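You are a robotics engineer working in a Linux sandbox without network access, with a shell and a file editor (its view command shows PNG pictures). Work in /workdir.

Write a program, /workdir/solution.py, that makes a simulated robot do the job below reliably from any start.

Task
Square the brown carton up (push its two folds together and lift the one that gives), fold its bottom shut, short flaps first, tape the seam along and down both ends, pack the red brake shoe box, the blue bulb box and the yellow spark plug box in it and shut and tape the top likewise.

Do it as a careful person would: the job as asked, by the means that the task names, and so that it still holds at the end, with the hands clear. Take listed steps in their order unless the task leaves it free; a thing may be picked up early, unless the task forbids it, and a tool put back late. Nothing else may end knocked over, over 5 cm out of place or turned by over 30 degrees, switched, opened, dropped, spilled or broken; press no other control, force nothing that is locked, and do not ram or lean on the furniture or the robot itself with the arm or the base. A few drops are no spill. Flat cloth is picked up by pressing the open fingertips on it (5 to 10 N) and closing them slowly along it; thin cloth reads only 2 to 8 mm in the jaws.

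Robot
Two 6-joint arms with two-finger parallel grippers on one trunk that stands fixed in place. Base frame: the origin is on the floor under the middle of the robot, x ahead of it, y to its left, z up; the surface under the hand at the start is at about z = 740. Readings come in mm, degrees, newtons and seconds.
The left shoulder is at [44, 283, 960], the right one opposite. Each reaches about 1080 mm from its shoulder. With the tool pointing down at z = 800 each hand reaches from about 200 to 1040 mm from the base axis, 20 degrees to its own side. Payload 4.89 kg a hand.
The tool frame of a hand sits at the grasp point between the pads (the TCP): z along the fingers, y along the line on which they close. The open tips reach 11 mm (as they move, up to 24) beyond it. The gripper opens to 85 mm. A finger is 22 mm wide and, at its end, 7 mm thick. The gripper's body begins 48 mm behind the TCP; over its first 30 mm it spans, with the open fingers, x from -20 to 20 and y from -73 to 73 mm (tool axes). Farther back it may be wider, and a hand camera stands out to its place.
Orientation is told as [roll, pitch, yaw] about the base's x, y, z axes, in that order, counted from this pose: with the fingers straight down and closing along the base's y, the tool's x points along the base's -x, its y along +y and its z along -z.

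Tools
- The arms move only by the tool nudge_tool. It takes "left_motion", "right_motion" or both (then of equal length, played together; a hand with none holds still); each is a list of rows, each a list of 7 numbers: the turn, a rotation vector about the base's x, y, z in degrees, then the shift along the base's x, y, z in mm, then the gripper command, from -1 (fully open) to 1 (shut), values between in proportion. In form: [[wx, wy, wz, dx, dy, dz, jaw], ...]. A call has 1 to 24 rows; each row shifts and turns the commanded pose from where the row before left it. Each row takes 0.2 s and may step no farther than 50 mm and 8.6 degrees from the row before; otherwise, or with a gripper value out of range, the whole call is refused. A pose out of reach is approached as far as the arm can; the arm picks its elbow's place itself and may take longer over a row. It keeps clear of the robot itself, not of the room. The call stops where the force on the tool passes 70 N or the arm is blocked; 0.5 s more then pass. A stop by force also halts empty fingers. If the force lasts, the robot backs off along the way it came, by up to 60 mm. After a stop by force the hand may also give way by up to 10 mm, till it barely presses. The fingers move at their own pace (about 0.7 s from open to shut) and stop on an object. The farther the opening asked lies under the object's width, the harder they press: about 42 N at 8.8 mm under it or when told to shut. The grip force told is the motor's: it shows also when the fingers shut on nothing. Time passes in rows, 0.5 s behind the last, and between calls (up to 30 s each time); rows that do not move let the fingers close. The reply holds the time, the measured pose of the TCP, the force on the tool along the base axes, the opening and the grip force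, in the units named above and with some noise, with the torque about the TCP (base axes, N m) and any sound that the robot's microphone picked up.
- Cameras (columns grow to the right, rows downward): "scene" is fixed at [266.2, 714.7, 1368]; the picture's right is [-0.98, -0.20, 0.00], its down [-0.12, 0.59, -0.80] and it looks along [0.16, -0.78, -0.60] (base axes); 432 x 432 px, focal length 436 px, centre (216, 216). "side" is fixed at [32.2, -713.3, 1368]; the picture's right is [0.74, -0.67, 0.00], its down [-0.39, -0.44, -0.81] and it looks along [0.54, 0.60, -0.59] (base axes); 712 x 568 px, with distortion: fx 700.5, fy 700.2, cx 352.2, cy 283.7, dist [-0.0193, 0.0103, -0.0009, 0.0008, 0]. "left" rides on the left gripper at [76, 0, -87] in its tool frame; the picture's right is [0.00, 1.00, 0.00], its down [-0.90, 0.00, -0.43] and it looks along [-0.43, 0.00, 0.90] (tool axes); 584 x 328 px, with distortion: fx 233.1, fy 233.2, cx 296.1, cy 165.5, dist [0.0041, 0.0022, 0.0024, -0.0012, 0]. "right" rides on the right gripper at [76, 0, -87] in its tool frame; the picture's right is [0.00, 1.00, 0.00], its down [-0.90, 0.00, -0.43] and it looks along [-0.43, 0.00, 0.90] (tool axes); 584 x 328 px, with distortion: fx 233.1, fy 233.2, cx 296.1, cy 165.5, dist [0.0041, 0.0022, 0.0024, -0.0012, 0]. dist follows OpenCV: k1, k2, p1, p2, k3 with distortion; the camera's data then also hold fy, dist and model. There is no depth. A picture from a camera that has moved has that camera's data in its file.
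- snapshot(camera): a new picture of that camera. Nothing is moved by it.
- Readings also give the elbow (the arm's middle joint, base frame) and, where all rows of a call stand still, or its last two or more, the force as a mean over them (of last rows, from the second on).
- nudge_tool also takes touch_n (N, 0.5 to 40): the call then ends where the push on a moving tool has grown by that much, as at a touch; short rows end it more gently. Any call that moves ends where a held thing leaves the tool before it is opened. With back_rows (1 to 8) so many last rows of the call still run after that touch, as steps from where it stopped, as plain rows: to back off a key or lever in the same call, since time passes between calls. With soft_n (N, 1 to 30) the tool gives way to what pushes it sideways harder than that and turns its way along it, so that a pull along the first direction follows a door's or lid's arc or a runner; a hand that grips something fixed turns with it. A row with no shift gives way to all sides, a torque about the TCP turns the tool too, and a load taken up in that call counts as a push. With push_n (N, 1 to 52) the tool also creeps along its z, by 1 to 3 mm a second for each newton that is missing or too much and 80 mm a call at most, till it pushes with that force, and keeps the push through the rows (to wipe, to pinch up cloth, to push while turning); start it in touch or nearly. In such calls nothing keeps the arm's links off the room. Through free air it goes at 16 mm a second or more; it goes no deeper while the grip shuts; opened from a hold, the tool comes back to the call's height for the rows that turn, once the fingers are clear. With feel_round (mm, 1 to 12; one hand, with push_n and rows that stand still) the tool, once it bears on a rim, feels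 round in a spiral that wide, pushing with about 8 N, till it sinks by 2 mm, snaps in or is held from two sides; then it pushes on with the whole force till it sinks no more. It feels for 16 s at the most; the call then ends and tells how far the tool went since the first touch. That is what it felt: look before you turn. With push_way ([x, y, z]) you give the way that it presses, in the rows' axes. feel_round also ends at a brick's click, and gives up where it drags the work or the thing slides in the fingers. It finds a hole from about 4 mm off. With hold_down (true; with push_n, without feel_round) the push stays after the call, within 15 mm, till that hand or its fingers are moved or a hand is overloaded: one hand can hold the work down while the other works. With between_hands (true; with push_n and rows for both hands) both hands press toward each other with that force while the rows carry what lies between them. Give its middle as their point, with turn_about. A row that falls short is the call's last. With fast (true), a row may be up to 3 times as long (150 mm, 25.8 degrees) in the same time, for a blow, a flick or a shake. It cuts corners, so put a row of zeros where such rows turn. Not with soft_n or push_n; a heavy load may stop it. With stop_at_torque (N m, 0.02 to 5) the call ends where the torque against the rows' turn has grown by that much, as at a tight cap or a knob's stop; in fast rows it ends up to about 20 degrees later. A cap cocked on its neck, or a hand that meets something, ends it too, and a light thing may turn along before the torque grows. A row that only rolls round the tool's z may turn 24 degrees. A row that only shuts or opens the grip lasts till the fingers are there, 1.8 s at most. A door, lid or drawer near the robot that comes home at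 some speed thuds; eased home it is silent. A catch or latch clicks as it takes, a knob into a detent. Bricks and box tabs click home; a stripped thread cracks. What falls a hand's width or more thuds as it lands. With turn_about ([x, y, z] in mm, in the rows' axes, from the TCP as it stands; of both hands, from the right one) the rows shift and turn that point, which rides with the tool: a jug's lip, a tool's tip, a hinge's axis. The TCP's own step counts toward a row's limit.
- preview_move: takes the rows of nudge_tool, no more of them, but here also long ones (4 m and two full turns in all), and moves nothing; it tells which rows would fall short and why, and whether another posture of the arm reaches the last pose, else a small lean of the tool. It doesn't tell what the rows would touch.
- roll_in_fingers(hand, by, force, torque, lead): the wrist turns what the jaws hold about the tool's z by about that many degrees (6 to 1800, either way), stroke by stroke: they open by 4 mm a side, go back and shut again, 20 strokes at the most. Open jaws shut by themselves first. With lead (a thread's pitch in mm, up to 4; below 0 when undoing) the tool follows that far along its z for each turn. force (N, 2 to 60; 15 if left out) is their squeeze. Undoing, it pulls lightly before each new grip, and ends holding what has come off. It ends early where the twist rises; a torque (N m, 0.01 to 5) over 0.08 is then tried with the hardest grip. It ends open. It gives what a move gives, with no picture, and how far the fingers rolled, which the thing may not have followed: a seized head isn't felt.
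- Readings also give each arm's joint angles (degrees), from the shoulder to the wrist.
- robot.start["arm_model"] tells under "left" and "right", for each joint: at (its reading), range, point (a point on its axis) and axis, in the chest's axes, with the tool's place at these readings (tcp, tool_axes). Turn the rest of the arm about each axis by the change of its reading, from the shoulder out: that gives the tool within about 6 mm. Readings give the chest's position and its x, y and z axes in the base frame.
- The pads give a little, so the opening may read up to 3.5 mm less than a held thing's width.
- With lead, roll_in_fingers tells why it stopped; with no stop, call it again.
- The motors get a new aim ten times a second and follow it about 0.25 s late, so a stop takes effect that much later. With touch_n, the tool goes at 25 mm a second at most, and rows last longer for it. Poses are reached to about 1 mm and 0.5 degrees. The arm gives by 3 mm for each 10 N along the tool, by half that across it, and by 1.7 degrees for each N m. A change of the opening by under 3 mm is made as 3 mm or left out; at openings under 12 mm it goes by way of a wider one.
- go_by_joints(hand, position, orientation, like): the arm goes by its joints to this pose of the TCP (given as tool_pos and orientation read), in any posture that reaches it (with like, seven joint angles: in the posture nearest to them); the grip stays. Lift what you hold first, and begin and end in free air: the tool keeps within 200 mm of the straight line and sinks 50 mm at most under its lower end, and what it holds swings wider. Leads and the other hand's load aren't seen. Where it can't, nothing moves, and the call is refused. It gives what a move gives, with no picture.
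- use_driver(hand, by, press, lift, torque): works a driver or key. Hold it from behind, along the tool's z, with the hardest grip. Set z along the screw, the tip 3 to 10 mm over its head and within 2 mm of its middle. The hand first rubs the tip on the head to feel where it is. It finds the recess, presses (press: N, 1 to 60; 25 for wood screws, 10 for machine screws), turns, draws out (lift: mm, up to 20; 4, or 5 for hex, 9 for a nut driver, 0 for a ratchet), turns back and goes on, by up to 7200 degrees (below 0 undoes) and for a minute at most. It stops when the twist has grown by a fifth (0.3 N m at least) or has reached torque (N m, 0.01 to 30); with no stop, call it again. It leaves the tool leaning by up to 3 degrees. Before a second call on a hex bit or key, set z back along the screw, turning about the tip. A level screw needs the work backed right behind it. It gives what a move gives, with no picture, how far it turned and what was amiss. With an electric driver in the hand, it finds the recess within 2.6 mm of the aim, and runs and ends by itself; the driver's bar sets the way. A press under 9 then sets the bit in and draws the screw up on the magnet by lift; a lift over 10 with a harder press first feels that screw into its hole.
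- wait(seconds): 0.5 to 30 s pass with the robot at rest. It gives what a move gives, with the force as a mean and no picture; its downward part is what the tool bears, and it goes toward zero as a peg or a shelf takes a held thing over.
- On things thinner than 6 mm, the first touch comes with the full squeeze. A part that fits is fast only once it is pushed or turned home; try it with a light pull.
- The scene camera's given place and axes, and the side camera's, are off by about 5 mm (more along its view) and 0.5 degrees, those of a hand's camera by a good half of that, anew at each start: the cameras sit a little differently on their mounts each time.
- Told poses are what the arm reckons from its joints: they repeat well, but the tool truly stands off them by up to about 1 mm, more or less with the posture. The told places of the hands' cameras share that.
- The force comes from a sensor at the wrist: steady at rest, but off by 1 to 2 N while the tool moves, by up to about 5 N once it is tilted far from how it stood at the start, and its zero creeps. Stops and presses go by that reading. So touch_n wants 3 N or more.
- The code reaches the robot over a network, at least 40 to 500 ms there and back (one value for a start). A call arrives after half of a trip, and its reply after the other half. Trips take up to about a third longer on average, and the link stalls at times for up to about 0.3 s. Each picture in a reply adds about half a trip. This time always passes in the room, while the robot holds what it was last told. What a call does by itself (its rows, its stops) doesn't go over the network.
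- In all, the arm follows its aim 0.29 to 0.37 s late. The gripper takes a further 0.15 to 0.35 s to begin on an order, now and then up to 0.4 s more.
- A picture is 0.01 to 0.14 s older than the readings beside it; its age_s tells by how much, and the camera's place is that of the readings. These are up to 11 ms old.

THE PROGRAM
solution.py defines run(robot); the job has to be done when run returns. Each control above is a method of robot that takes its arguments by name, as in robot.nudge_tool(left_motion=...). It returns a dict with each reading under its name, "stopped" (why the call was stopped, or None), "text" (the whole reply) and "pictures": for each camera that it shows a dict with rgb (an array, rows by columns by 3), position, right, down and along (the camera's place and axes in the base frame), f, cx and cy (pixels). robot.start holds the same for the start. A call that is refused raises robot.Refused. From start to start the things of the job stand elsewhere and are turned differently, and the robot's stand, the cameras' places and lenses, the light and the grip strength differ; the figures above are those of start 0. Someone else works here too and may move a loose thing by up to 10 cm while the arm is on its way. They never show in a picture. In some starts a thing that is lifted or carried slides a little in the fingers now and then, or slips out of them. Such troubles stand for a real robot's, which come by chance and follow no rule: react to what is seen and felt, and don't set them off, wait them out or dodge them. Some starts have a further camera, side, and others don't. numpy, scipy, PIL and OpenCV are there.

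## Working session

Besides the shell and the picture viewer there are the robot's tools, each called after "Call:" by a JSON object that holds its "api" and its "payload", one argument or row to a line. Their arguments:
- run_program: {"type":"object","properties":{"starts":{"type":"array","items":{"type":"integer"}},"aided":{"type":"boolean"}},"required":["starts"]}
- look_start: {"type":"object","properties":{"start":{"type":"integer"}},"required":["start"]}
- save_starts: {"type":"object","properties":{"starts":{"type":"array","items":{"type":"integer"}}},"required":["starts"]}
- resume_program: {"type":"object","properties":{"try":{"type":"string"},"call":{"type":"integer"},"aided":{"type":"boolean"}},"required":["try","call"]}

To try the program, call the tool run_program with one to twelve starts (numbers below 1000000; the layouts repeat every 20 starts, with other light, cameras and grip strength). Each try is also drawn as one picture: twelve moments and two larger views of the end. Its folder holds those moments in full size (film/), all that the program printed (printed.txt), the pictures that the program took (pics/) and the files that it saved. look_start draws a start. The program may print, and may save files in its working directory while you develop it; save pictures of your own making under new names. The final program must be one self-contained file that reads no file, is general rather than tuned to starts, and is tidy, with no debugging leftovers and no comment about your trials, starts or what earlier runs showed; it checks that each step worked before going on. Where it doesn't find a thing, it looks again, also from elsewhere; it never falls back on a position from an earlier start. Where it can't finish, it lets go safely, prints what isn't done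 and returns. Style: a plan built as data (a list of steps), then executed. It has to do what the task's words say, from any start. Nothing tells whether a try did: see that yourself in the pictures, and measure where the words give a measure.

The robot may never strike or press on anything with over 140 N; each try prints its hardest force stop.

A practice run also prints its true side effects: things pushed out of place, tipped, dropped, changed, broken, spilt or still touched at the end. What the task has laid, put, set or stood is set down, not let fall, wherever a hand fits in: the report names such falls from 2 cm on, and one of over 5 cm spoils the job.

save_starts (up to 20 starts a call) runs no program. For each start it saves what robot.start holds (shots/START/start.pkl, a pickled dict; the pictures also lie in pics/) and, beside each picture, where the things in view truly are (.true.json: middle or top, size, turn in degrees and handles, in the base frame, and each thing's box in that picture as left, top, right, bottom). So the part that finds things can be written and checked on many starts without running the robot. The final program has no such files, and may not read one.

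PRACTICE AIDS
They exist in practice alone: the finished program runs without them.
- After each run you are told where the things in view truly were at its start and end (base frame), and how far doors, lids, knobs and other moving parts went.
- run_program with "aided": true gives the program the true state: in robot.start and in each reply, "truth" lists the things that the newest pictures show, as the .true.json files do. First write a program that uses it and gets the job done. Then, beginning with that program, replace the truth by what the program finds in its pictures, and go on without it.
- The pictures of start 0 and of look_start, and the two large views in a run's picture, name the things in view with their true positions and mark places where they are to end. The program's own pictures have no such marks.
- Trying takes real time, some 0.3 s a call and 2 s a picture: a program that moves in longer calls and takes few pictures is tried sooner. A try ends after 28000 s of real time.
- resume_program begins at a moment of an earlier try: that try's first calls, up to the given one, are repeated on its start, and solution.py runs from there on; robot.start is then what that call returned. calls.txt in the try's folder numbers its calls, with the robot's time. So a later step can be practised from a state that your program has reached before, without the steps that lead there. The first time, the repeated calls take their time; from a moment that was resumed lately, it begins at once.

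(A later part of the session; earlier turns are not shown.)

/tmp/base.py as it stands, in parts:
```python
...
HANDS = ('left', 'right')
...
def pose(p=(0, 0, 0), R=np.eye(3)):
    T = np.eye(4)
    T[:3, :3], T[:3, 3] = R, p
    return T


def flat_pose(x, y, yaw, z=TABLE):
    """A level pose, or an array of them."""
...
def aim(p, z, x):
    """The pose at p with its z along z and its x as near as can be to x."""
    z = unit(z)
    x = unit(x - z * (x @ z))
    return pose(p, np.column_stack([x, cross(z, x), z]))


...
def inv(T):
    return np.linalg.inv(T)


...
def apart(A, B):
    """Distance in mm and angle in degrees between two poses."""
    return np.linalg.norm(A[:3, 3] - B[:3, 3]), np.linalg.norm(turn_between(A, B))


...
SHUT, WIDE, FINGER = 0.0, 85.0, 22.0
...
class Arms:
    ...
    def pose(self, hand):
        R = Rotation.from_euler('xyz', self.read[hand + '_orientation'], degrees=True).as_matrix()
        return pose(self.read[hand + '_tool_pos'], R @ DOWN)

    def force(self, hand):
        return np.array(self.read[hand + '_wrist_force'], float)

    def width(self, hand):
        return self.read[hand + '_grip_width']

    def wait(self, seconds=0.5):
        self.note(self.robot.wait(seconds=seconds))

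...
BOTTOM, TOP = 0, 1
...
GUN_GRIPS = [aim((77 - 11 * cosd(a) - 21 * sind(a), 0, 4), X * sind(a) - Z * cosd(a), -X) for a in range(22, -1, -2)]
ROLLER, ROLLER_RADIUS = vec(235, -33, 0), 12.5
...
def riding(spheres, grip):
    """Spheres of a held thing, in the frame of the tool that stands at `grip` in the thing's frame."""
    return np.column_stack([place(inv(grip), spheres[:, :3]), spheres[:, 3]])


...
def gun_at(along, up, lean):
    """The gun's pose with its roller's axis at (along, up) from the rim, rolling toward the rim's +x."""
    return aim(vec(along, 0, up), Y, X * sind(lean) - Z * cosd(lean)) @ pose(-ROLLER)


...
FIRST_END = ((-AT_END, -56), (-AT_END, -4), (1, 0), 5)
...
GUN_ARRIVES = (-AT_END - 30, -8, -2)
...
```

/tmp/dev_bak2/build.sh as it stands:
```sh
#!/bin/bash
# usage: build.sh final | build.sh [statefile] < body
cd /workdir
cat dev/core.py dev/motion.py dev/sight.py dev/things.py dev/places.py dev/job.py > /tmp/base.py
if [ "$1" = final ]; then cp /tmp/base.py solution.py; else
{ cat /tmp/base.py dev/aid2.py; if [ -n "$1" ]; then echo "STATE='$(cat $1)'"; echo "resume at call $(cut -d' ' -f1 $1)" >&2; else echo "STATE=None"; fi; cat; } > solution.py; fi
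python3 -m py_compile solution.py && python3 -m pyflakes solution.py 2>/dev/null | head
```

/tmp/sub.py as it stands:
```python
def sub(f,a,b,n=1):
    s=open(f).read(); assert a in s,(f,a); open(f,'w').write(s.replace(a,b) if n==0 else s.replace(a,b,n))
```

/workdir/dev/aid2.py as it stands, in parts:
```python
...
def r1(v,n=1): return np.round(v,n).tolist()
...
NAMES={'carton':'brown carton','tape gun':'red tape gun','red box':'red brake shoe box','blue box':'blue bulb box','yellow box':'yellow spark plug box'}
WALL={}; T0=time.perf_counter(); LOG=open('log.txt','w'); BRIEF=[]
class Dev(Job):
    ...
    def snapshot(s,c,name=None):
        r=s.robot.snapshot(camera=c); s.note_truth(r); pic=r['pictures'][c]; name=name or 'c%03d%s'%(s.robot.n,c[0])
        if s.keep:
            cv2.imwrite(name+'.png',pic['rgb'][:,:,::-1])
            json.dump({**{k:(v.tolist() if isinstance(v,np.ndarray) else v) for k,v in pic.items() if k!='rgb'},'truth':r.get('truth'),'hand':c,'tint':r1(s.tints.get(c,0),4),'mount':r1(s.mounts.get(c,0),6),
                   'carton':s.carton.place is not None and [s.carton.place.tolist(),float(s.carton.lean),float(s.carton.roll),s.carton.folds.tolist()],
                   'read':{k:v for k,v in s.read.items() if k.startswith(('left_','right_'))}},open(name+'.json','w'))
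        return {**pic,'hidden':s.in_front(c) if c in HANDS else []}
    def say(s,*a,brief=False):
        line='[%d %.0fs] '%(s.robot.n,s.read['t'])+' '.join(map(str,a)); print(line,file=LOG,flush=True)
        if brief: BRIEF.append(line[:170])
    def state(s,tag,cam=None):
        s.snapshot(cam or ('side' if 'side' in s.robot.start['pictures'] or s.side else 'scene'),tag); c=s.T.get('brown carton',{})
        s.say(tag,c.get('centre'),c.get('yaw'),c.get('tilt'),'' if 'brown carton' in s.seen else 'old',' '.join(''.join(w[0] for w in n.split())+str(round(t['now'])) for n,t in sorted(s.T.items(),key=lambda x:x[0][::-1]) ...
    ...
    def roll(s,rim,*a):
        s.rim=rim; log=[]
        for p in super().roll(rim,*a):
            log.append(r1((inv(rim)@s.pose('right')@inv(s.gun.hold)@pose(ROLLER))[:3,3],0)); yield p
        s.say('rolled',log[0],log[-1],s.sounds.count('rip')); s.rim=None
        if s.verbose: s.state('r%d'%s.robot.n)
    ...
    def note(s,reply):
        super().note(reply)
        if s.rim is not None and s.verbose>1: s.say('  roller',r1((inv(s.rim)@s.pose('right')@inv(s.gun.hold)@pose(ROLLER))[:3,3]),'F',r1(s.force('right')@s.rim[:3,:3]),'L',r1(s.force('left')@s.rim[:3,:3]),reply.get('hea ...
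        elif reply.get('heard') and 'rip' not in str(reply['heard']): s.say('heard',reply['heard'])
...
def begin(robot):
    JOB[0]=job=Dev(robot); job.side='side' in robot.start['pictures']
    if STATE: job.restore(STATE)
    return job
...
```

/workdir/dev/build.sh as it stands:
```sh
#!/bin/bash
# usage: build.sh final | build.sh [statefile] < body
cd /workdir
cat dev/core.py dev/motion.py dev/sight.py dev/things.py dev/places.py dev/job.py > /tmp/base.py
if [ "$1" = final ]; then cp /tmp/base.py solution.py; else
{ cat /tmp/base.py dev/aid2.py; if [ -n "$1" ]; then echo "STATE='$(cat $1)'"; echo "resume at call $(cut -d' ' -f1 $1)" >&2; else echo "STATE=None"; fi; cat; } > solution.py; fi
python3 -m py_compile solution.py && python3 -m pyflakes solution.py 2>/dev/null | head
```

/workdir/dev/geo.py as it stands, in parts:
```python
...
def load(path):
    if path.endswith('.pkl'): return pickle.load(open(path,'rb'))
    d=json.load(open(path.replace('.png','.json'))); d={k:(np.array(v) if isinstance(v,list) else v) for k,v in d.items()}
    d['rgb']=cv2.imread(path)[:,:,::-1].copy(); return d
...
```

View /tmp/m.png

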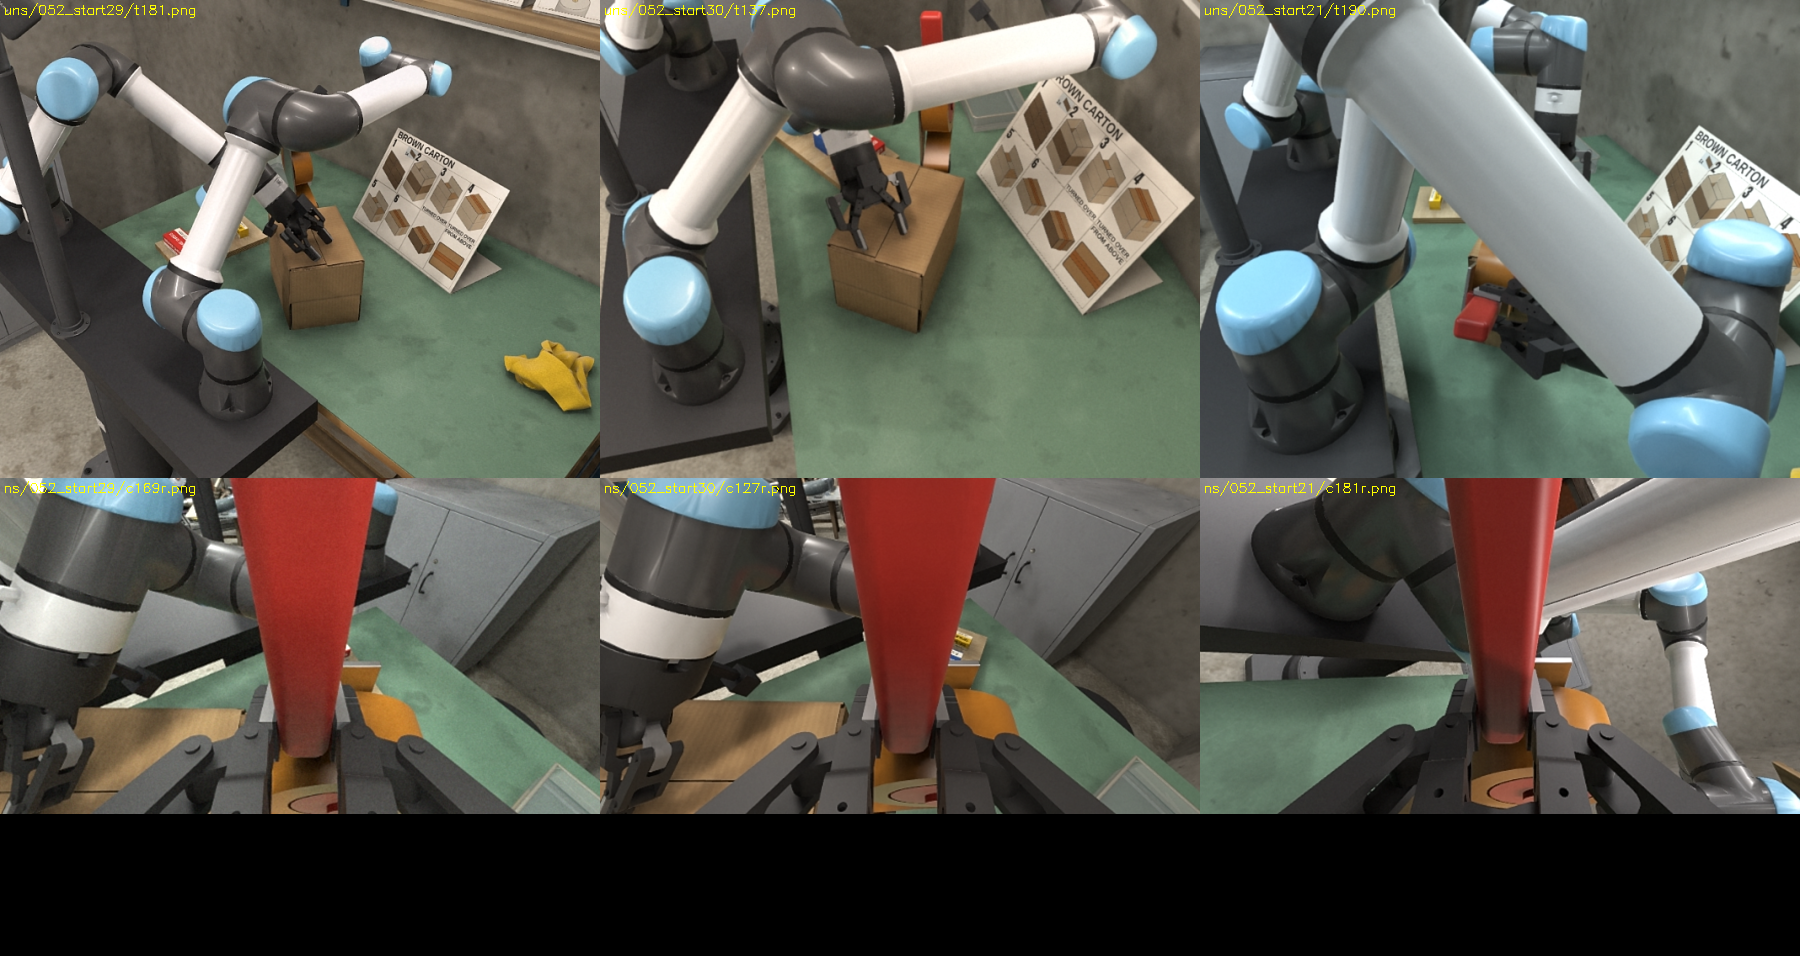

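```bash
cd /workdir; cat dev/t_hold.py; cat dev/dry.py
```

```text
import glob,json,sys
exec(open('dev/ld.py').read())
from scipy import stats
def handle_edges(picture,mode,r0,r1):
    rows,middle=np.arange(r0,r1),int(picture.K[0,2]); rgb=np.float32(picture.rgb)
    img={'rgb':rgb,'rg':rgb[...,:1]-rgb[...,1:2],'gb':rgb[...,1:],'both':np.dstack([2*(rgb[...,0]-rgb[...,1]),rgb[...,1]])}[mode]
    slope=np.linalg.norm(ndimage.gaussian_filter(img,(1,1.2,0),order=(0,1,0)),axis=2)
    lines=[]
    for side in (-1,1):
        rough=middle+side*np.argmax(picture.hues['red'][rows,middle::side][:,20:]<0.5,1)+20*side
        rough=np.polyval(stats.siegelslopes(rough,rows),rows).round().astype(int)
        columns=rough[:,None]+np.arange(-4,5); w=slope[rows[:,None],columns]**4
        lines.append(stats.siegelslopes((w*columns).sum(1)/w.sum(1),rows))
    return np.subtract(lines[1],lines[0])
data=[]
for d in sorted(glob.glob('runs/04[5-9]_start*')+glob.glob('runs/05*')):
    new=True
    for f in sorted(glob.glob(d+'/c*r.json')):
        j=json.load(open(f)); r=j['read']
        if not 18<r['right_grip_width']<25: new=True; continue
        t=[t for t in j['truth'] or [] if t['name']=='red tape gun']
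        if not t: continue
        t=t[0]; tool=pose(r['right_tool_pos'],Rotation.from_euler('xyz',r['right_orientation'],degrees=True).as_matrix()@DOWN)
        p=P(f[:-5]); middle=int(p.K[0,2])
        lines={(m,a,b):handle_edges(p,m,a,b) for m in('rgb','rg','gb','both') for a,b in((10,180),(4,205))}
        roll_shows=np.percentile(p.blueness[200:,middle-14:middle+15],20,axis=1)<-0.15
        end=200+np.argmax(roll_shows)
        Q=place(inv(tool),[t['centre'],t['handles'][0]]); g=GUN_GRIPS[3]
        model=lambda p:pose(g[:3,3]+(p[1],0,p[2]),rot(Y,p[0])@g[:3,:3])
        true=model(optimize.least_squares(lambda p:(place(inv(model(p)),[(93.3,17.2,0),(0,0,0)])-Q).ravel(),[0,0,0]).x)
        data.append(dict(f=f[5:-5],new=new,lines=lines,end=end,true=true,K=p.K,cam=inv(tool)@p.told@p.mount)); new=False
pickle.dump(data,open('/tmp/hold.pkl','wb'))
# kinematic dry run of the whole plan on the recorded layouts (no physics, no pictures)
import os,sys,time,pickle,warnings,traceback; warnings.simplefilter('ignore'); exec(open('/tmp/base.py').read())
W=pickle.load(open('dev/worlds.pkl','rb')); LAY=pickle.load(open('dev/layouts.pkl','rb'))
NAME={'red':'red brake shoe box','blue':'blue bulb box','yellow':'yellow spark plug box'}
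xy=lambda T:(round(T[0,3]),round(T[1,3]),round(float(yaw_of(T))))
class R:
    class Refused(Exception): pass
    start={h+k:v for h in HANDS for k,v in (('_tool_pos',REST[h][:3,3]),('_orientation',[0,0,0]),('_finger_force',0),('_grip_width',85))}
class Dry(Job):
    def __init__(s,n,seed=0,moves=()):
        super().__init__(R); s.n=n; s.low={}; s.rows=0; s.rng=np.random.default_rng(seed); s.moves=dict(moves); s.target=None; s.carries=0
    def survey(s):
        w=W[s.n]; g=Ground.__new__(Ground); g.__dict__.update(w['ground']); g.table=Block(*g.table)
        s.blocks.update({'ground':g,'leaflet':Block(w['L']@LEAFLET_FOOT@pose((10,0,149)),(10,210,149)),'shelf':Block(pose((g.back-45,0,1470)),(210,1000,100))})
        s.carton.place=w['C']; s.gun.place=flat_pose(*xy(w['G']))
        for k,b in s.boxes.items(): u=LAY[s.n][NAME[k]]; b.place=flat_pose(*u['centre'][:2],u['yaw'])
        s.gun.spot([]); s.gun.wring=float(os.environ.get("WRING",0))
        for t in (s.carton,s.gun,*s.boxes.values()): s.blocks[t.name]=t
        for h in HANDS: s.aim[h]=survey_views(h)[-1]
    def pose(s,h): return s.aim[h] if hasattr(s,'aim') else REST[h]
    def width(s,h): return getattr(s,'w',{}).get(h,85) if not hasattr(s,'jaw') else max(s.jaw[h],s.target.width if s.target is not None and s.target.hand==h and s.jaw[h]<s.target.width else 0)
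    def force(s,h): return vec(20,20,0)*0+s.f
    f=np.zeros(3)
    def wait(s,*a): pass
    def look(s,h): return []
    def squeeze(s,hands,goals,axis): s.move(by_hand(hands,goals)); return [20,20]
    def hold_down(s,*a): pass
    def check_hold(s,t): pass
    def try_grip(s): pass
    def take(s,t): s.target=t; super().take(t)
    def carry(s,*a):
        s.carries+=1; s.cl=getattr(s,'cl',[])+[(s.step,int(a[1]),int(a[2]),round(carrying_room(s.carton.place,a[0][None],s.carton.roll,a[1],a[2],s.carton.folds,s.clutter())[0]))]; s.f=vec(20,20,0)*np.sign(a[0][:3,0]); super().carry(*a); s.f=np.zeros(3); s.carton.place=s.carton.place@flat_pose(*s.rng.normal(0,(2,2,1)),z=0)
    def hold_flaps(s,rim,hold,angles):
        super().hold_flaps(rim,hold,angles)
        if len(angles)>1: s.carton.place=s.carton.place@flat_pose(1,-3,3,z=0)
    def close_in(s,thing,*a):
        key=(s.step,thing.name)
        if key in s.moves: thing.jump=s.moves.pop(key)
        super().close_in(thing,*a)
    def touch(s,hand,goal,n=4,step=4):
        left={4:24,3.5:12}.get(n,0); d=apart(s.aim[hand],goal)[0]; s.move({hand:blend(s.aim[hand],goal,max(0,1-left/max(d,1e-6)))}); return left
    def roll(s,*a):
        for p in super().roll(*a): s.sounds+='rip'*2; yield p
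    def run(s,paths,step=45,turn=8,**o):
        s.sounds+='rip'
        paths={h:[p] if np.ndim(p)==2 else list(p) for h,p in paths.items()}; P={h:[] for h in HANDS}
        for goals in zip(*paths.values()):
            goals={**s.aim,**dict(zip(paths,goals))}; n=int(max(np.max(np.divide(apart(s.aim[h],goals[h]),(25,6))) for h in HANDS))+1
            s.rows+=int(max(np.max(np.divide(apart(s.aim[h],goals[h]),(step,turn)))-1e-6 for h in HANDS))+1
            for h in HANDS: P[h]+=[blend(s.aim[h],goals[h],(i+1)/n) for i in range(n)]
            s.aim=goals
        bodies=[]
        for h in HANDS:
            q=joints_for(h,np.array(P[h])); bodies.append(arm_spheres(h,q,s.spheres(h)))
            if h not in paths: continue
            B={k:v for k,v in s.blocks.items() if k in('leaflet','shelf') or (k=='ground' or k=='tape gun') and not(s.target is not None and s.target.hand==h) or s.travelling}
            for k,v in clearances(h,q,s.spheres(h),B).items(): s.lowest(h[0]+'.'+k+('%d'%(1+np.minimum(q-JOINT_RANGE[:,0],JOINT_RANGE[:,1]-q).min(0).argmin()) if k=='joints' else '')+'*'*s.travelling,v.min())
            if np.isnan(q).any(): s.read['stopped']='reach'; return False
        s.lowest('arms',gap(*bodies).min()); return True
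    travelling=False
    def travel(s,*a):
        s.travelling=True
        try: super().travel(*a)
        finally: s.travelling=False
    def lowest(s,k,v): s.low[k]=min(s.low.get(k,1e9),v)
def spot(t,pictures,within=140,shapes=None):
    if shapes: t.reshape(*shapes[0])
    if getattr(t,'jump',None) is not None: t.place=shifted(t.place,t.jump[:2]@np.eye(3)[:2])@pose(R=rot(Z,t.jump[2])); t.jump=None
    return True
Thing.spot=Box.spot=spot;  Carton.tape_seen=lambda *a:[1]
def dry(n,seed=0,moves=(),limit=6):
    j=Dry(n,seed,moves); t0=time.time(); o=[]
    for k,(name,step,*a) in enumerate(PLAN):
        j.step=k; j.low={}; j.target=None
        try: (j.survey if k==0 else lambda:step(j,*a))()
        except Trouble as e: o.append('%d: FAIL %s @%s'%(k,e,[f.name for f in traceback.extract_tb(sys.exc_info()[2])][2:5])); break
        finally:
            low={a:round(v) for a,v in j.low.items() if v<limit}
            if low: o.append('%d:%s'%(k,str(low).replace("'",'').replace(' ','')))
    print(n,xy(j.turning) if j.turning is not None else '',xy(j.closing) if j.closing is not None else '','c%d r%d %.0fs'%(j.carries,j.rows,time.time()-t0),' '.join(o),str(getattr(j,'cl','')).replace(' ',''),flush=True)
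if __name__=='__main__':
    for n in map(int,sys.argv[1:]): dry(n)
```

```bash
cd /workdir && sed -n '/== 5/,$p' runs/052_start29/log.txt | grep "fit\|held\|touch" | cut -c1-150; echo; sed -n '/== 5/,$p' runs/052_start30/log.txt | grep "fit" | cut -c1-150 | head; echo; sed -n '/== 5/,/== 6/p' runs/052_start36/log.txt | cut -c1-170; sed -n '/== 7/,$p' runs/052_start36/log.txt | grep "fit\|OFF" | cut -c1-150 | head; grep "fit red" runs/052_start36/log.txt | head -4
```

```text
[104 221s]   fit carton (90,-180,[88,88,53,53,0,0,0,0]) (442, -268, 56) q0.91 n17453 err [-0.7, 1.5] 0.5
[104 221s]   fit carton (90,-180,[90,90,90,90,0,0,0,0]) (440, -270, -124) q0.94 n15598 err [-2.8, -0.8] 0.1
[111 234s] held [-0.1, -0.1, -2.3]
[114 236s]   fit carton (90,-180,[90,90,90,90,0,0,0,0]) (440, -271, 58) q0.86 n28294 err [0.8, -2.8] 0.4
[117 243s]   fit tape gun () (370, -661, -4) q0.87 n6554 err [-3.8, -1.1] -0.4
[119 247s]   touch right 0.0 [-1.3, 0.9, -0.1] 
[121 253s]    OFF {'right': [0.0, 0.0]} {'right': [-39.0, 18.0, 0.0, 96.0, 79.0, 112.0, -28.0]} stopped in row 17 (right hand): the held thing left th
[121 253s] TROUBLE tape (0,) a move was stopped: stopped in row 17 (right hand): the held thing left the tool; the commanded pose is now the measured 
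[125 256s]   touch left 0.0 [1.7, -0.2, 1.7] 
[126 258s]   touch right 0.0 [0.0, 0.6, -1.8] 
[130 260s]   fit carton (90,-180,[88,88,53,53,0,0,0,0]) (442, -261, -119) q0.94 n12026 err [2.3, 8.9] 2.7
[130 260s]   fit carton (90,-180,[90,90,90,90,0,0,0,0]) (440, -268, -123) q0.94 n10823 err [0.3, 1.6] -0.5
[133 262s]   fit carton (90,-180,[88,88,53,53,0,0,0,0]) (442, -261, -120) q0.93 n12410 err [3.0, 8.1] 2.0
[133 262s]   fit carton (90,-180,[90,90,90,90,0,0,0,0]) (440, -268, -123) q0.92 n11262 err [0.4, 1.2] -0.9
[140 274s] held [-0.3, -0.7, -2.3]
[144 279s]   fit carton (90,-180,[90,90,90,90,0,0,0,0]) (441, -271, 58) q0.88 n29107 err [2.2, -2.1] -0.6
[148 282s]   fit carton (90,-180,[90,90,90,90,0,0,0,0]) (441, -271, 58) q0.88 n28943 err [2.1, -2.2] -0.6
[151 288s]   fit tape gun () (303, -710, 160) q0.83 n722 err [-168.7, 10.4] -27.2
[155 299s]   fit tape gun () (284, -732, 7) q0.56 n4230 err [-3.0, -0.5] -0.3
[159 308s]   fit tape gun () (283, -733, 7) q0.87 n6562 err [-4.4, -1.3] -0.4
[161 312s]   touch right 0.0 [-1.3, -0.6, -0.1] 
[172 332s]   touch right 21.9 [1.4, 2.0, -5.7] stopped in row 9 (right hand): the force on the tool changed
[185 346s]   touch left 0.0 [-0.7, -2.2, 2.2] 
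[186 348s]   touch right 0.0 [3.3, 4.4, -4.4] 

[104 237s]   fit carton (90,-180,[88,88,53,53,0,0,0,0]) (445, -255, -126) q0.94 n17740 err [-0.9, 2.1] 0.3
[104 237s]   fit carton (90,-180,[90,90,90,90,0,0,0,0]) (443, -259, -126) q0.95 n15218 err [-2.1, -1.6] 0.0
[114 254s]   fit carton (90,-180,[90,90,90,90,0,0,0,0]) (441, -253, -122) q0.88 n29789 err [0.4, 0.9] 0.2
[117 262s]   fit tape gun () (312, -681, 8) q0.89 n6522 err [-0.7, 1.2] 0.7
[157 340s]   fit tape gun () (308, -681, 8) q0.88 n6213 err [-0.2, 1.8] -0.1
[160 342s]   fit carton (90,-180,[88,88,53,53,0,0,0,0]) (432, -282, -130) q0.95 n13286 err [1.5, 2.9] 0.3
[160 342s]   fit carton (90,-180,[90,90,90,90,0,0,0,0]) (423, -294, -130) q0.91 n11562 err [-7.5, -9.1] 0.0
[163 344s]   fit carton (90,-180,[88,88,53,53,0,0,0,0]) (432, -282, -129) q0.94 n11583 err [1.8, 3.1] 0.6
[163 344s]   fit carton (90,-180,[90,90,90,90,0,0,0,0]) (429, -286, -129) q0.94 n9846 err [-0.8, -1.2] 1.2
[176 370s]   fit carton (90,-180,[90,90,90,90,0,0,0,0]) (506, -162, -107) q0.91 n11292 err [1.6, 1.4] 0.8

[88 234s] == 5 tape the bottom wall 465 {'nudge_tool': 284, 'snapshot': 85, 'wait': 33}
[91 240s]   fit carton (90,-180,[88,88,53,53,0,0,0,0]) (437, -198, -125) q0.91 n17309 err [-1.7, 1.9] 1.3
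[91 240s]   fit carton (90,-180,[90,90,90,90,0,0,0,0]) (436, -200, -126) q0.95 n15699 err [-3.2, -0.4] 0.4
[98 255s] held [-0.4, 0.4, -3.7]
[101 257s]   fit carton (90,-180,[90,90,90,90,0,0,0,0]) (436, -198, -122) q0.88 n29260 err [0.2, -0.0] 0.7
[104 265s]   fit tape gun () (331, -509, -4) q0.87 n6590 err [-2.2, 0.6] 0.1
[106 270s]   touch right 0.0 [-1.0, 0.1, -0.1] 
[109 277s] gun in hand [-1.0, -3.8, 5.4] N 19.2 true [1.2, -2.8, 5.2] w 21.8
[114 286s] gun in hand [0.8, 2.3, 2.8] N 19.3 true [0.5, -2.8, 5.2] w 21.8
[117 292s]   touch right 19.7 [8.3, -2.1, -4.1] stopped in row 10 (right hand): the force on the tool change
[123 302s] rolled [-77.0, 1.0, -13.0] [-77.0, 1.0, 21.0] 2
[125 304s] gun in hand [0.9, -12.4, 1.4] N 19.4 true [0.3, -18.9, 3.4] w 21.8
[128 310s]   touch right 29.2 [6.8, -3.7, -4.2] stopped in row 7 (right hand): the force on the tool changed
[149 347s] held [0.7, 0.5, -4.6]
[151 350s] rolled [-98.0, 1.0, 20.0] [117.0, 1.0, 20.0] 12
[153 354s] gun in hand [0.9, -12.4, 1.4] N 20.2 true [1.1, -19.0, 3.7] w 21.8
[156 360s]   touch right 19.3 [6.3, -4.0, -4.0] stopped in row 10 (right hand): the force on the tool change
[161 368s] rolled [103.0, -3.0, 30.0] [102.0, -2.0, -4.0] 2
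[162 372s] heard snap
[163 372s] gun in hand [0.4, -25.7, 2.4] N 19.6 true [1.2, -28.5, 2.5] w 22.6
[167 379s] gun in hand [0.4, -25.7, 2.4] N 20.0 true [1.2, -28.9, 2.7] w 21.8
[169 387s]    OFF {'right': [24.4, 0.4]} {'right': [-48.0, 3.0, 0.0, 160.0, 171.0, 82.0, -44.0]} None
[169 387s]   touch right 0.0 [-1.7, -0.3, -1.9] 
[170 388s]    OFF {'right': [24.2, 0.6]} {'right': [-48.0, 3.0, 0.0, 160.0, 170.0, 82.0, -44.0]} None
[171 390s]    OFF {'right': [24.2, 0.4]} {'right': [-52.0, -29.0, 0.0, 154.0, 132.0, 81.0, -48.0]} None
[172 390s]   fit tape gun () (332, -515, -2) q0.87 n5672 err [-2.5, 1.0] 0.8
[174 396s]    OFF {'right': [24.1, 0.3]} {'right': [-14.0, -34.0, 0.0, 121.0, 89.0, 84.0, -71.0]} None
[177 398s]   fit carton (90,-180,[90,90,90,90,0,0,0,0]) (436, -199, -123) q0.92 n15321 err [-1.2, -1.2] 0.1
[177 398s] tape seen [1.0, 1.0, 1.0]
[178 398s] s5 [366.0, -148.0, 876.0] -123.0 90  bw92 lw88 rw88 bbf90 lbf90 rbf90 fbf90 btf2 ltf0 rtf0 ftf-1
[178 398s] == 6 stand it upright wall 893 {'nudge_tool': 670, 'snapshot': 114, 'wait': 42}
[223 488s]   fit red box (0,True) (538, 362, 172) q0.91 n3510 err [1.2, 8.3] 0.8
[234 514s]   fit red box (0,True) (538, 362, -8) q0.89 n3471 err [1.2, 8.3] 0.8
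[244 533s]   fit red box (0,True) (538, 362, -8) q0.90 n3493 err [1.5, 8.3] 0.9
[19 42s]   fit red box (18.0,False) (537, 353, 172) q0.59 n3233 err [-0.5, -0.9] 0.9
[19 42s]   fit red box (18.0,True) (534, 351, 171) q0.64 n3314 err [-2.7, -3.5] 0.3
[19 42s]   fit red box (0,False) (541, 367, 171) q0.60 n3161 err [3.6, 13.1] -0.3
[19 42s]   fit red box (0,True) (538, 361, 171) q0.68 n3382 err [0.9, 6.5] -0.1
```

```bash
cd /workdir
python3 - <<'E'
import sys; sys.path.insert(0,'/tmp')
exec(open('/tmp/sub.py').read())
sub('dev/aid2.py',"""        if s.rim is not None and s.verbose>1: s.say('  roller',r1((inv(s.rim)@s.pose('right')@inv(s.gun.hold)@pose(ROLLER))[:3,3]),'F',r1(s.force('right')@s.rim[:3,:3]),'L',r1(s.force('left')@s.rim[:3,:3]),reply.get('heard'))""",
"""        print(s.robot.n,reply.get('text','').replace('\\n',' | ')[:1500],file=TEXT,flush=True)
        if s.rim is not None: s.say('    roller',r1((inv(s.rim)@s.pose('right')@inv(s.gun.hold)@pose(ROLLER))[:3,3]),'F',r1(s.force('right')@s.rim[:3,:3]),'M',r1(s.read['right_wrist_torque']@s.rim[:3,:3],2),'w',s.width('right'),'L',r1(s.force('left')@s.rim[:3,:3]),reply.get('heard'))""")
sub('dev/aid2.py',"LOG=open('log.txt','w');","LOG=open('log.txt','w'); TEXT=open('text.txt','w');")
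E
dev/build.sh runs/052_start29/state5.txt <<'E'
def midway(robot,n,carton):
    job=begin(robot); job.robot.n=n; job.wait(); job.aim={h:job.pose(h) for h in HANDS}; job.jaw={'left':job.width('left'),'right':SHUT}
    job.carton.place=np.array(carton); rim=job.carton.rim(BOTTOM); g=job.gun
    g.grip=g.hold=min(GUN_GRIPS,key=lambda T:apart(rim@gun_at(*GUN_ARRIVES)@T,job.aim['right'])[1])
    job.held['right']=job.blocks.pop(g.name); job.load['right']=riding(g.spheres,g.grip); g.home=g.place
    job.say('off',apart(rim@gun_at(*GUN_ARRIVES)@g.grip,job.aim['right'])); return job,rim
def run(robot):
    job,rim=midway(robot,169,flat_pose(441,-271,-122))
    try:
        for p in job.roll(rim,*FIRST_END): pass
    except Trouble as e: job.say(e)
    job.state('a'); job.snapshot('right'); job.snapshot('left'); job.snapshot('scene','sc')
    print(open('log.txt').read())
E
python3 -c "
import json,numpy as np
j=json.load(open('runs/052_start29/c169r.json')); T=np.array(j['carton'][0]); print(T[:3,3],np.degrees(np.arctan2(T[1,0],T[0,0])))"
sed -n 165,183p runs/052_start29/calls.txt
```

```text
[ 440.62772504 -271.24405973  740.        ] -121.59812042145651
165 321.9 s nudge_tool
166 323.8 s nudge_tool
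167 326.1 s nudge_tool
168 327.1 s nudge_tool
169 327.2 s snapshot
170 328.6 s nudge_tool
171 329.7 s wait
172 332.1 s nudge_tool
173 333.0 s nudge_tool
174 333.9 s nudge_tool
175 334.8 s nudge_tool
176 335.6 s nudge_tool
177 336.5 s nudge_tool
178 338.6 s nudge_tool
179 339.9 s nudge_tool
180 341.2 s nudge_tool
181 342.5 s nudge_tool
182 342.6 s snapshot
183 343.7 s waitresume at call 101
```

Call:
{"api": "resume_program", "payload": {
  "try": "052_start29",
  "call": 169,
  "aided": true
}}

```text
start 29: the program ran to its end; ended at 343 s after 15 calls; force stops 0; side effects: spares carton back bottom is still touched; spares carton front bottom is still touched; parcel gun is still touched; picture: runs/053_start29/film.png
truly, at the start (base frame, mm): red brake shoe box middle [301.0, 101.0, 776.0], turned 84.0 degrees; brown carton inside top [407.0, -239.0, 828.0], turned -36.0 degrees; blue bulb box middle [390.0, 87.0, 780.0], turned 81.0 degrees; yellow spark plug box middle [474.0, 74.0, 771.0], turned 77.0 degrees; brown carton back bottom flap middle [516.0, -378.0, 752.0], turned to 0.0 degrees (shut 90.0, open 0.0); brown carton right bottom flap middle [547.0, -395.0, 745.0], turned to -0.0 degrees (shut 90.0, open 0.0); brown carton back wall middle [571.0, -301.0, 752.0], turned to 178.0 degrees (shut 90.0, open 0.0); water tub middle [766.0, 200.0, 767.0], turned -90.0 degrees; carton leaflet middle [826.0, -333.0, 873.0], turned -102.0 degrees; brown carton back top flap middle [625.0, -225.0, 752.0], turned to 0.0 degrees (shut 90.0, open 0.0); spares board middle [390.0, 87.0, 749.0], turned 81.0 degrees; red tape gun middle [468.0, -650.0, 769.0], turned -4.0 degrees; brown carton front bottom flap middle [378.0, -279.0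, 742.0], turned to 0.0 degrees (shut 90.0, open 0.0); brown carton left bottom flap middle [352.0, -255.0, 749.0], turned to 0.0 degrees (shut 90.0, open 0.0); brown carton left top flap middle [456.0, -109.0, 749.0], turned to 0.0 degrees (shut 90.0, open 0.0); brown carton left wall middle [404.0, -182.0, 749.0], turned to 2.0 degrees (shut 90.0, open 0.0)
truly, at the end (base frame, mm): brown carton middle [366.0, -222.0, 877.0], turned -121.0 degrees; red brake shoe box middle [301.0, 101.0, 776.0], turned 84.0 degrees; brown carton inside top [440.0, -267.0, 921.0], turned -121.0 degrees; blue bulb box middle [390.0, 87.0, 780.0], turned 81.0 degrees; yellow spark plug box middle [474.0, 74.0, 771.0], turned 77.0 degrees; brown carton right bottom flap middle [399.0, -338.0, 923.0], turned to 90.1 degrees (shut 90.0, open 0.0); red tape gun middle [543.0, -108.0, 1055.0], turned -65.0 degrees; brown carton back bottom flap middle [474.0, -295.0, 927.0], turned to 90.3 degrees (shut 90.0, open 0.0); brown carton front bottom flap middle [403.0, -244.0, 927.0], turned to 90.3 degrees (shut 90.0, open 0.0); brown carton right wall middle [375.0, -374.0, 876.0], turned to 87.7 degrees (shut 90.0, open 0.0); brown carton back wall middle [511.0, -318.0, 877.0], turned to 92.3 degrees (shut 90.0, open 0.0); brown carton left bottom flap middle [478.0, -202.0, 924.0], turned to 90.0 degrees (shut 90.0, open 0.0); brown carton right top flap middle [375.0, -373.0, 786.0], turned to -0.0 degrees (shut 90.0, open 0.0); brown carton front top flap middle [367.0, -222.0, 783.0], turned to 0.9 degrees (shut 90.0, open 0.0); brown carton back top flap middle [511.0, -317.0, 783.0], turned to 0.9 degrees (shut 90.0, open 0.0); spares board middle [390.0, 87.0, 749.0], turned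 81.0 degrees
truly, parts that move: brown carton back bottom flap turns from 90 (shut) to 0 (open) degrees: 0 at the start, 0 to 90.3 on the way, 90.3 at the end; brown carton right bottom flap turns from 90 (shut) to 0 (open) degrees: -0 at the start, -0 to 149.9 on the way, 90.1 at the end; brown carton back wall turns from 90 (shut) to 0 (open) degrees: 178 at the start, 45 to 178 on the way, 92.3 at the end; brown carton back top flap turns from 90 (shut) to 0 (open) degrees: 0 at the start, -0.3 to 1.4 on the way, 0.9 at the end; brown carton front bottom flap turns from 90 (shut) to 0 (open) degrees: 0 at the start, 0 to 90.3 on the way, 90.3 at the end; brown carton left bottom flap turns from 90 (shut) to 0 (open) degrees: 0 at the start, 0 to 147 on the way, 90 at the end; brown carton left top flap turns from 90 (shut) to 0 (open) degrees: 0 at the start, 0 to 0 on the way, 0 at the end; brown carton left wall turns from 90 (shut) to 0 (open) degrees: 2 at the start, 2 to 135 on the way, 87.7 at the end
[170 328s] off (np.float64(2.003534433222214), np.float64(0.4939966038326006))
[171 330s]     roller [-152.8, -0.6, -56.0] F [-1.6, -0.6, -5.1] M [-0.08, -0.19, 0.25] w 22.0 L [0.1, 1.2, 23.3] None
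[172 331s]     roller [-152.7, -0.3, -56.0] F [-2.0, -0.8, -4.4] M [0.0, -0.21, 0.29] w 22.0 L [0.2, 1.6, 22.8] None
[173 333s]     roller [-134.7, -0.8, -57.1] F [-2.3, -0.4, -5.8] M [-0.18, -0.1, 0.25] w 22.0 L [-0.2, 1.8, 22.5] None
[173 333s]   touch right 20.3 [0.9, 2.2, -5.8] stopped in row 10 (right hand): the force on the tool change
[174 334s]     roller [-134.2, -0.2, -55.7] F [-4.4, 1.0, -5.4] M [-0.11, 0.5, 0.08] w 22.0 L [0.0, 1.3, 22.9] None
[175 335s]     roller [-133.0, -0.1, -55.8] F [-7.0, -0.3, -4.4] M [-0.07, 0.78, 0.1] w 22.0 L [0.1, 1.6, 23.0] None
[176 336s]     roller [-131.5, 0.2, -56.1] F [-8.4, -1.4, -4.8] M [-0.14, 0.88, 0.17] w 22.3 L [0.5, 2.3, 22.6] None
[177 338s]     roller [-83.8, 0.1, -35.1] F [-11.8, -1.1, -4.4] M [-0.18, 1.66, 0.15] w 31.0 L [0.7, 1.6, 22.9] None
[178 339s]     roller [-82.7, 1.0, -17.8] F [-10.8, 0.5, -5.5] M [0.04, 1.57, 0.21] w 31.0 L [1.0, 1.4, 23.4] None
[179 341s]     roller [-82.5, 1.1, 0.1] F [-9.8, 0.4, -6.5] M [-0.21, 1.46, 0.11] w 31.0 L [1.3, 2.0, 23.0] None
[180 342s]     roller [-82.1, 1.1, 17.3] F [-9.6, 1.0, -6.5] M [-0.15, 1.38, 0.16] w 31.0 L [2.0, 1.9, 24.5] None
[180 342s] no tape is heard coming off the roll
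[181 342s] a [366.0, -222.0, 877.0] -121.0 90  bw92 lw88 rw88 bbf90 lbf90 rbf90 fbf90 btf1 rtf0 ftf1
```

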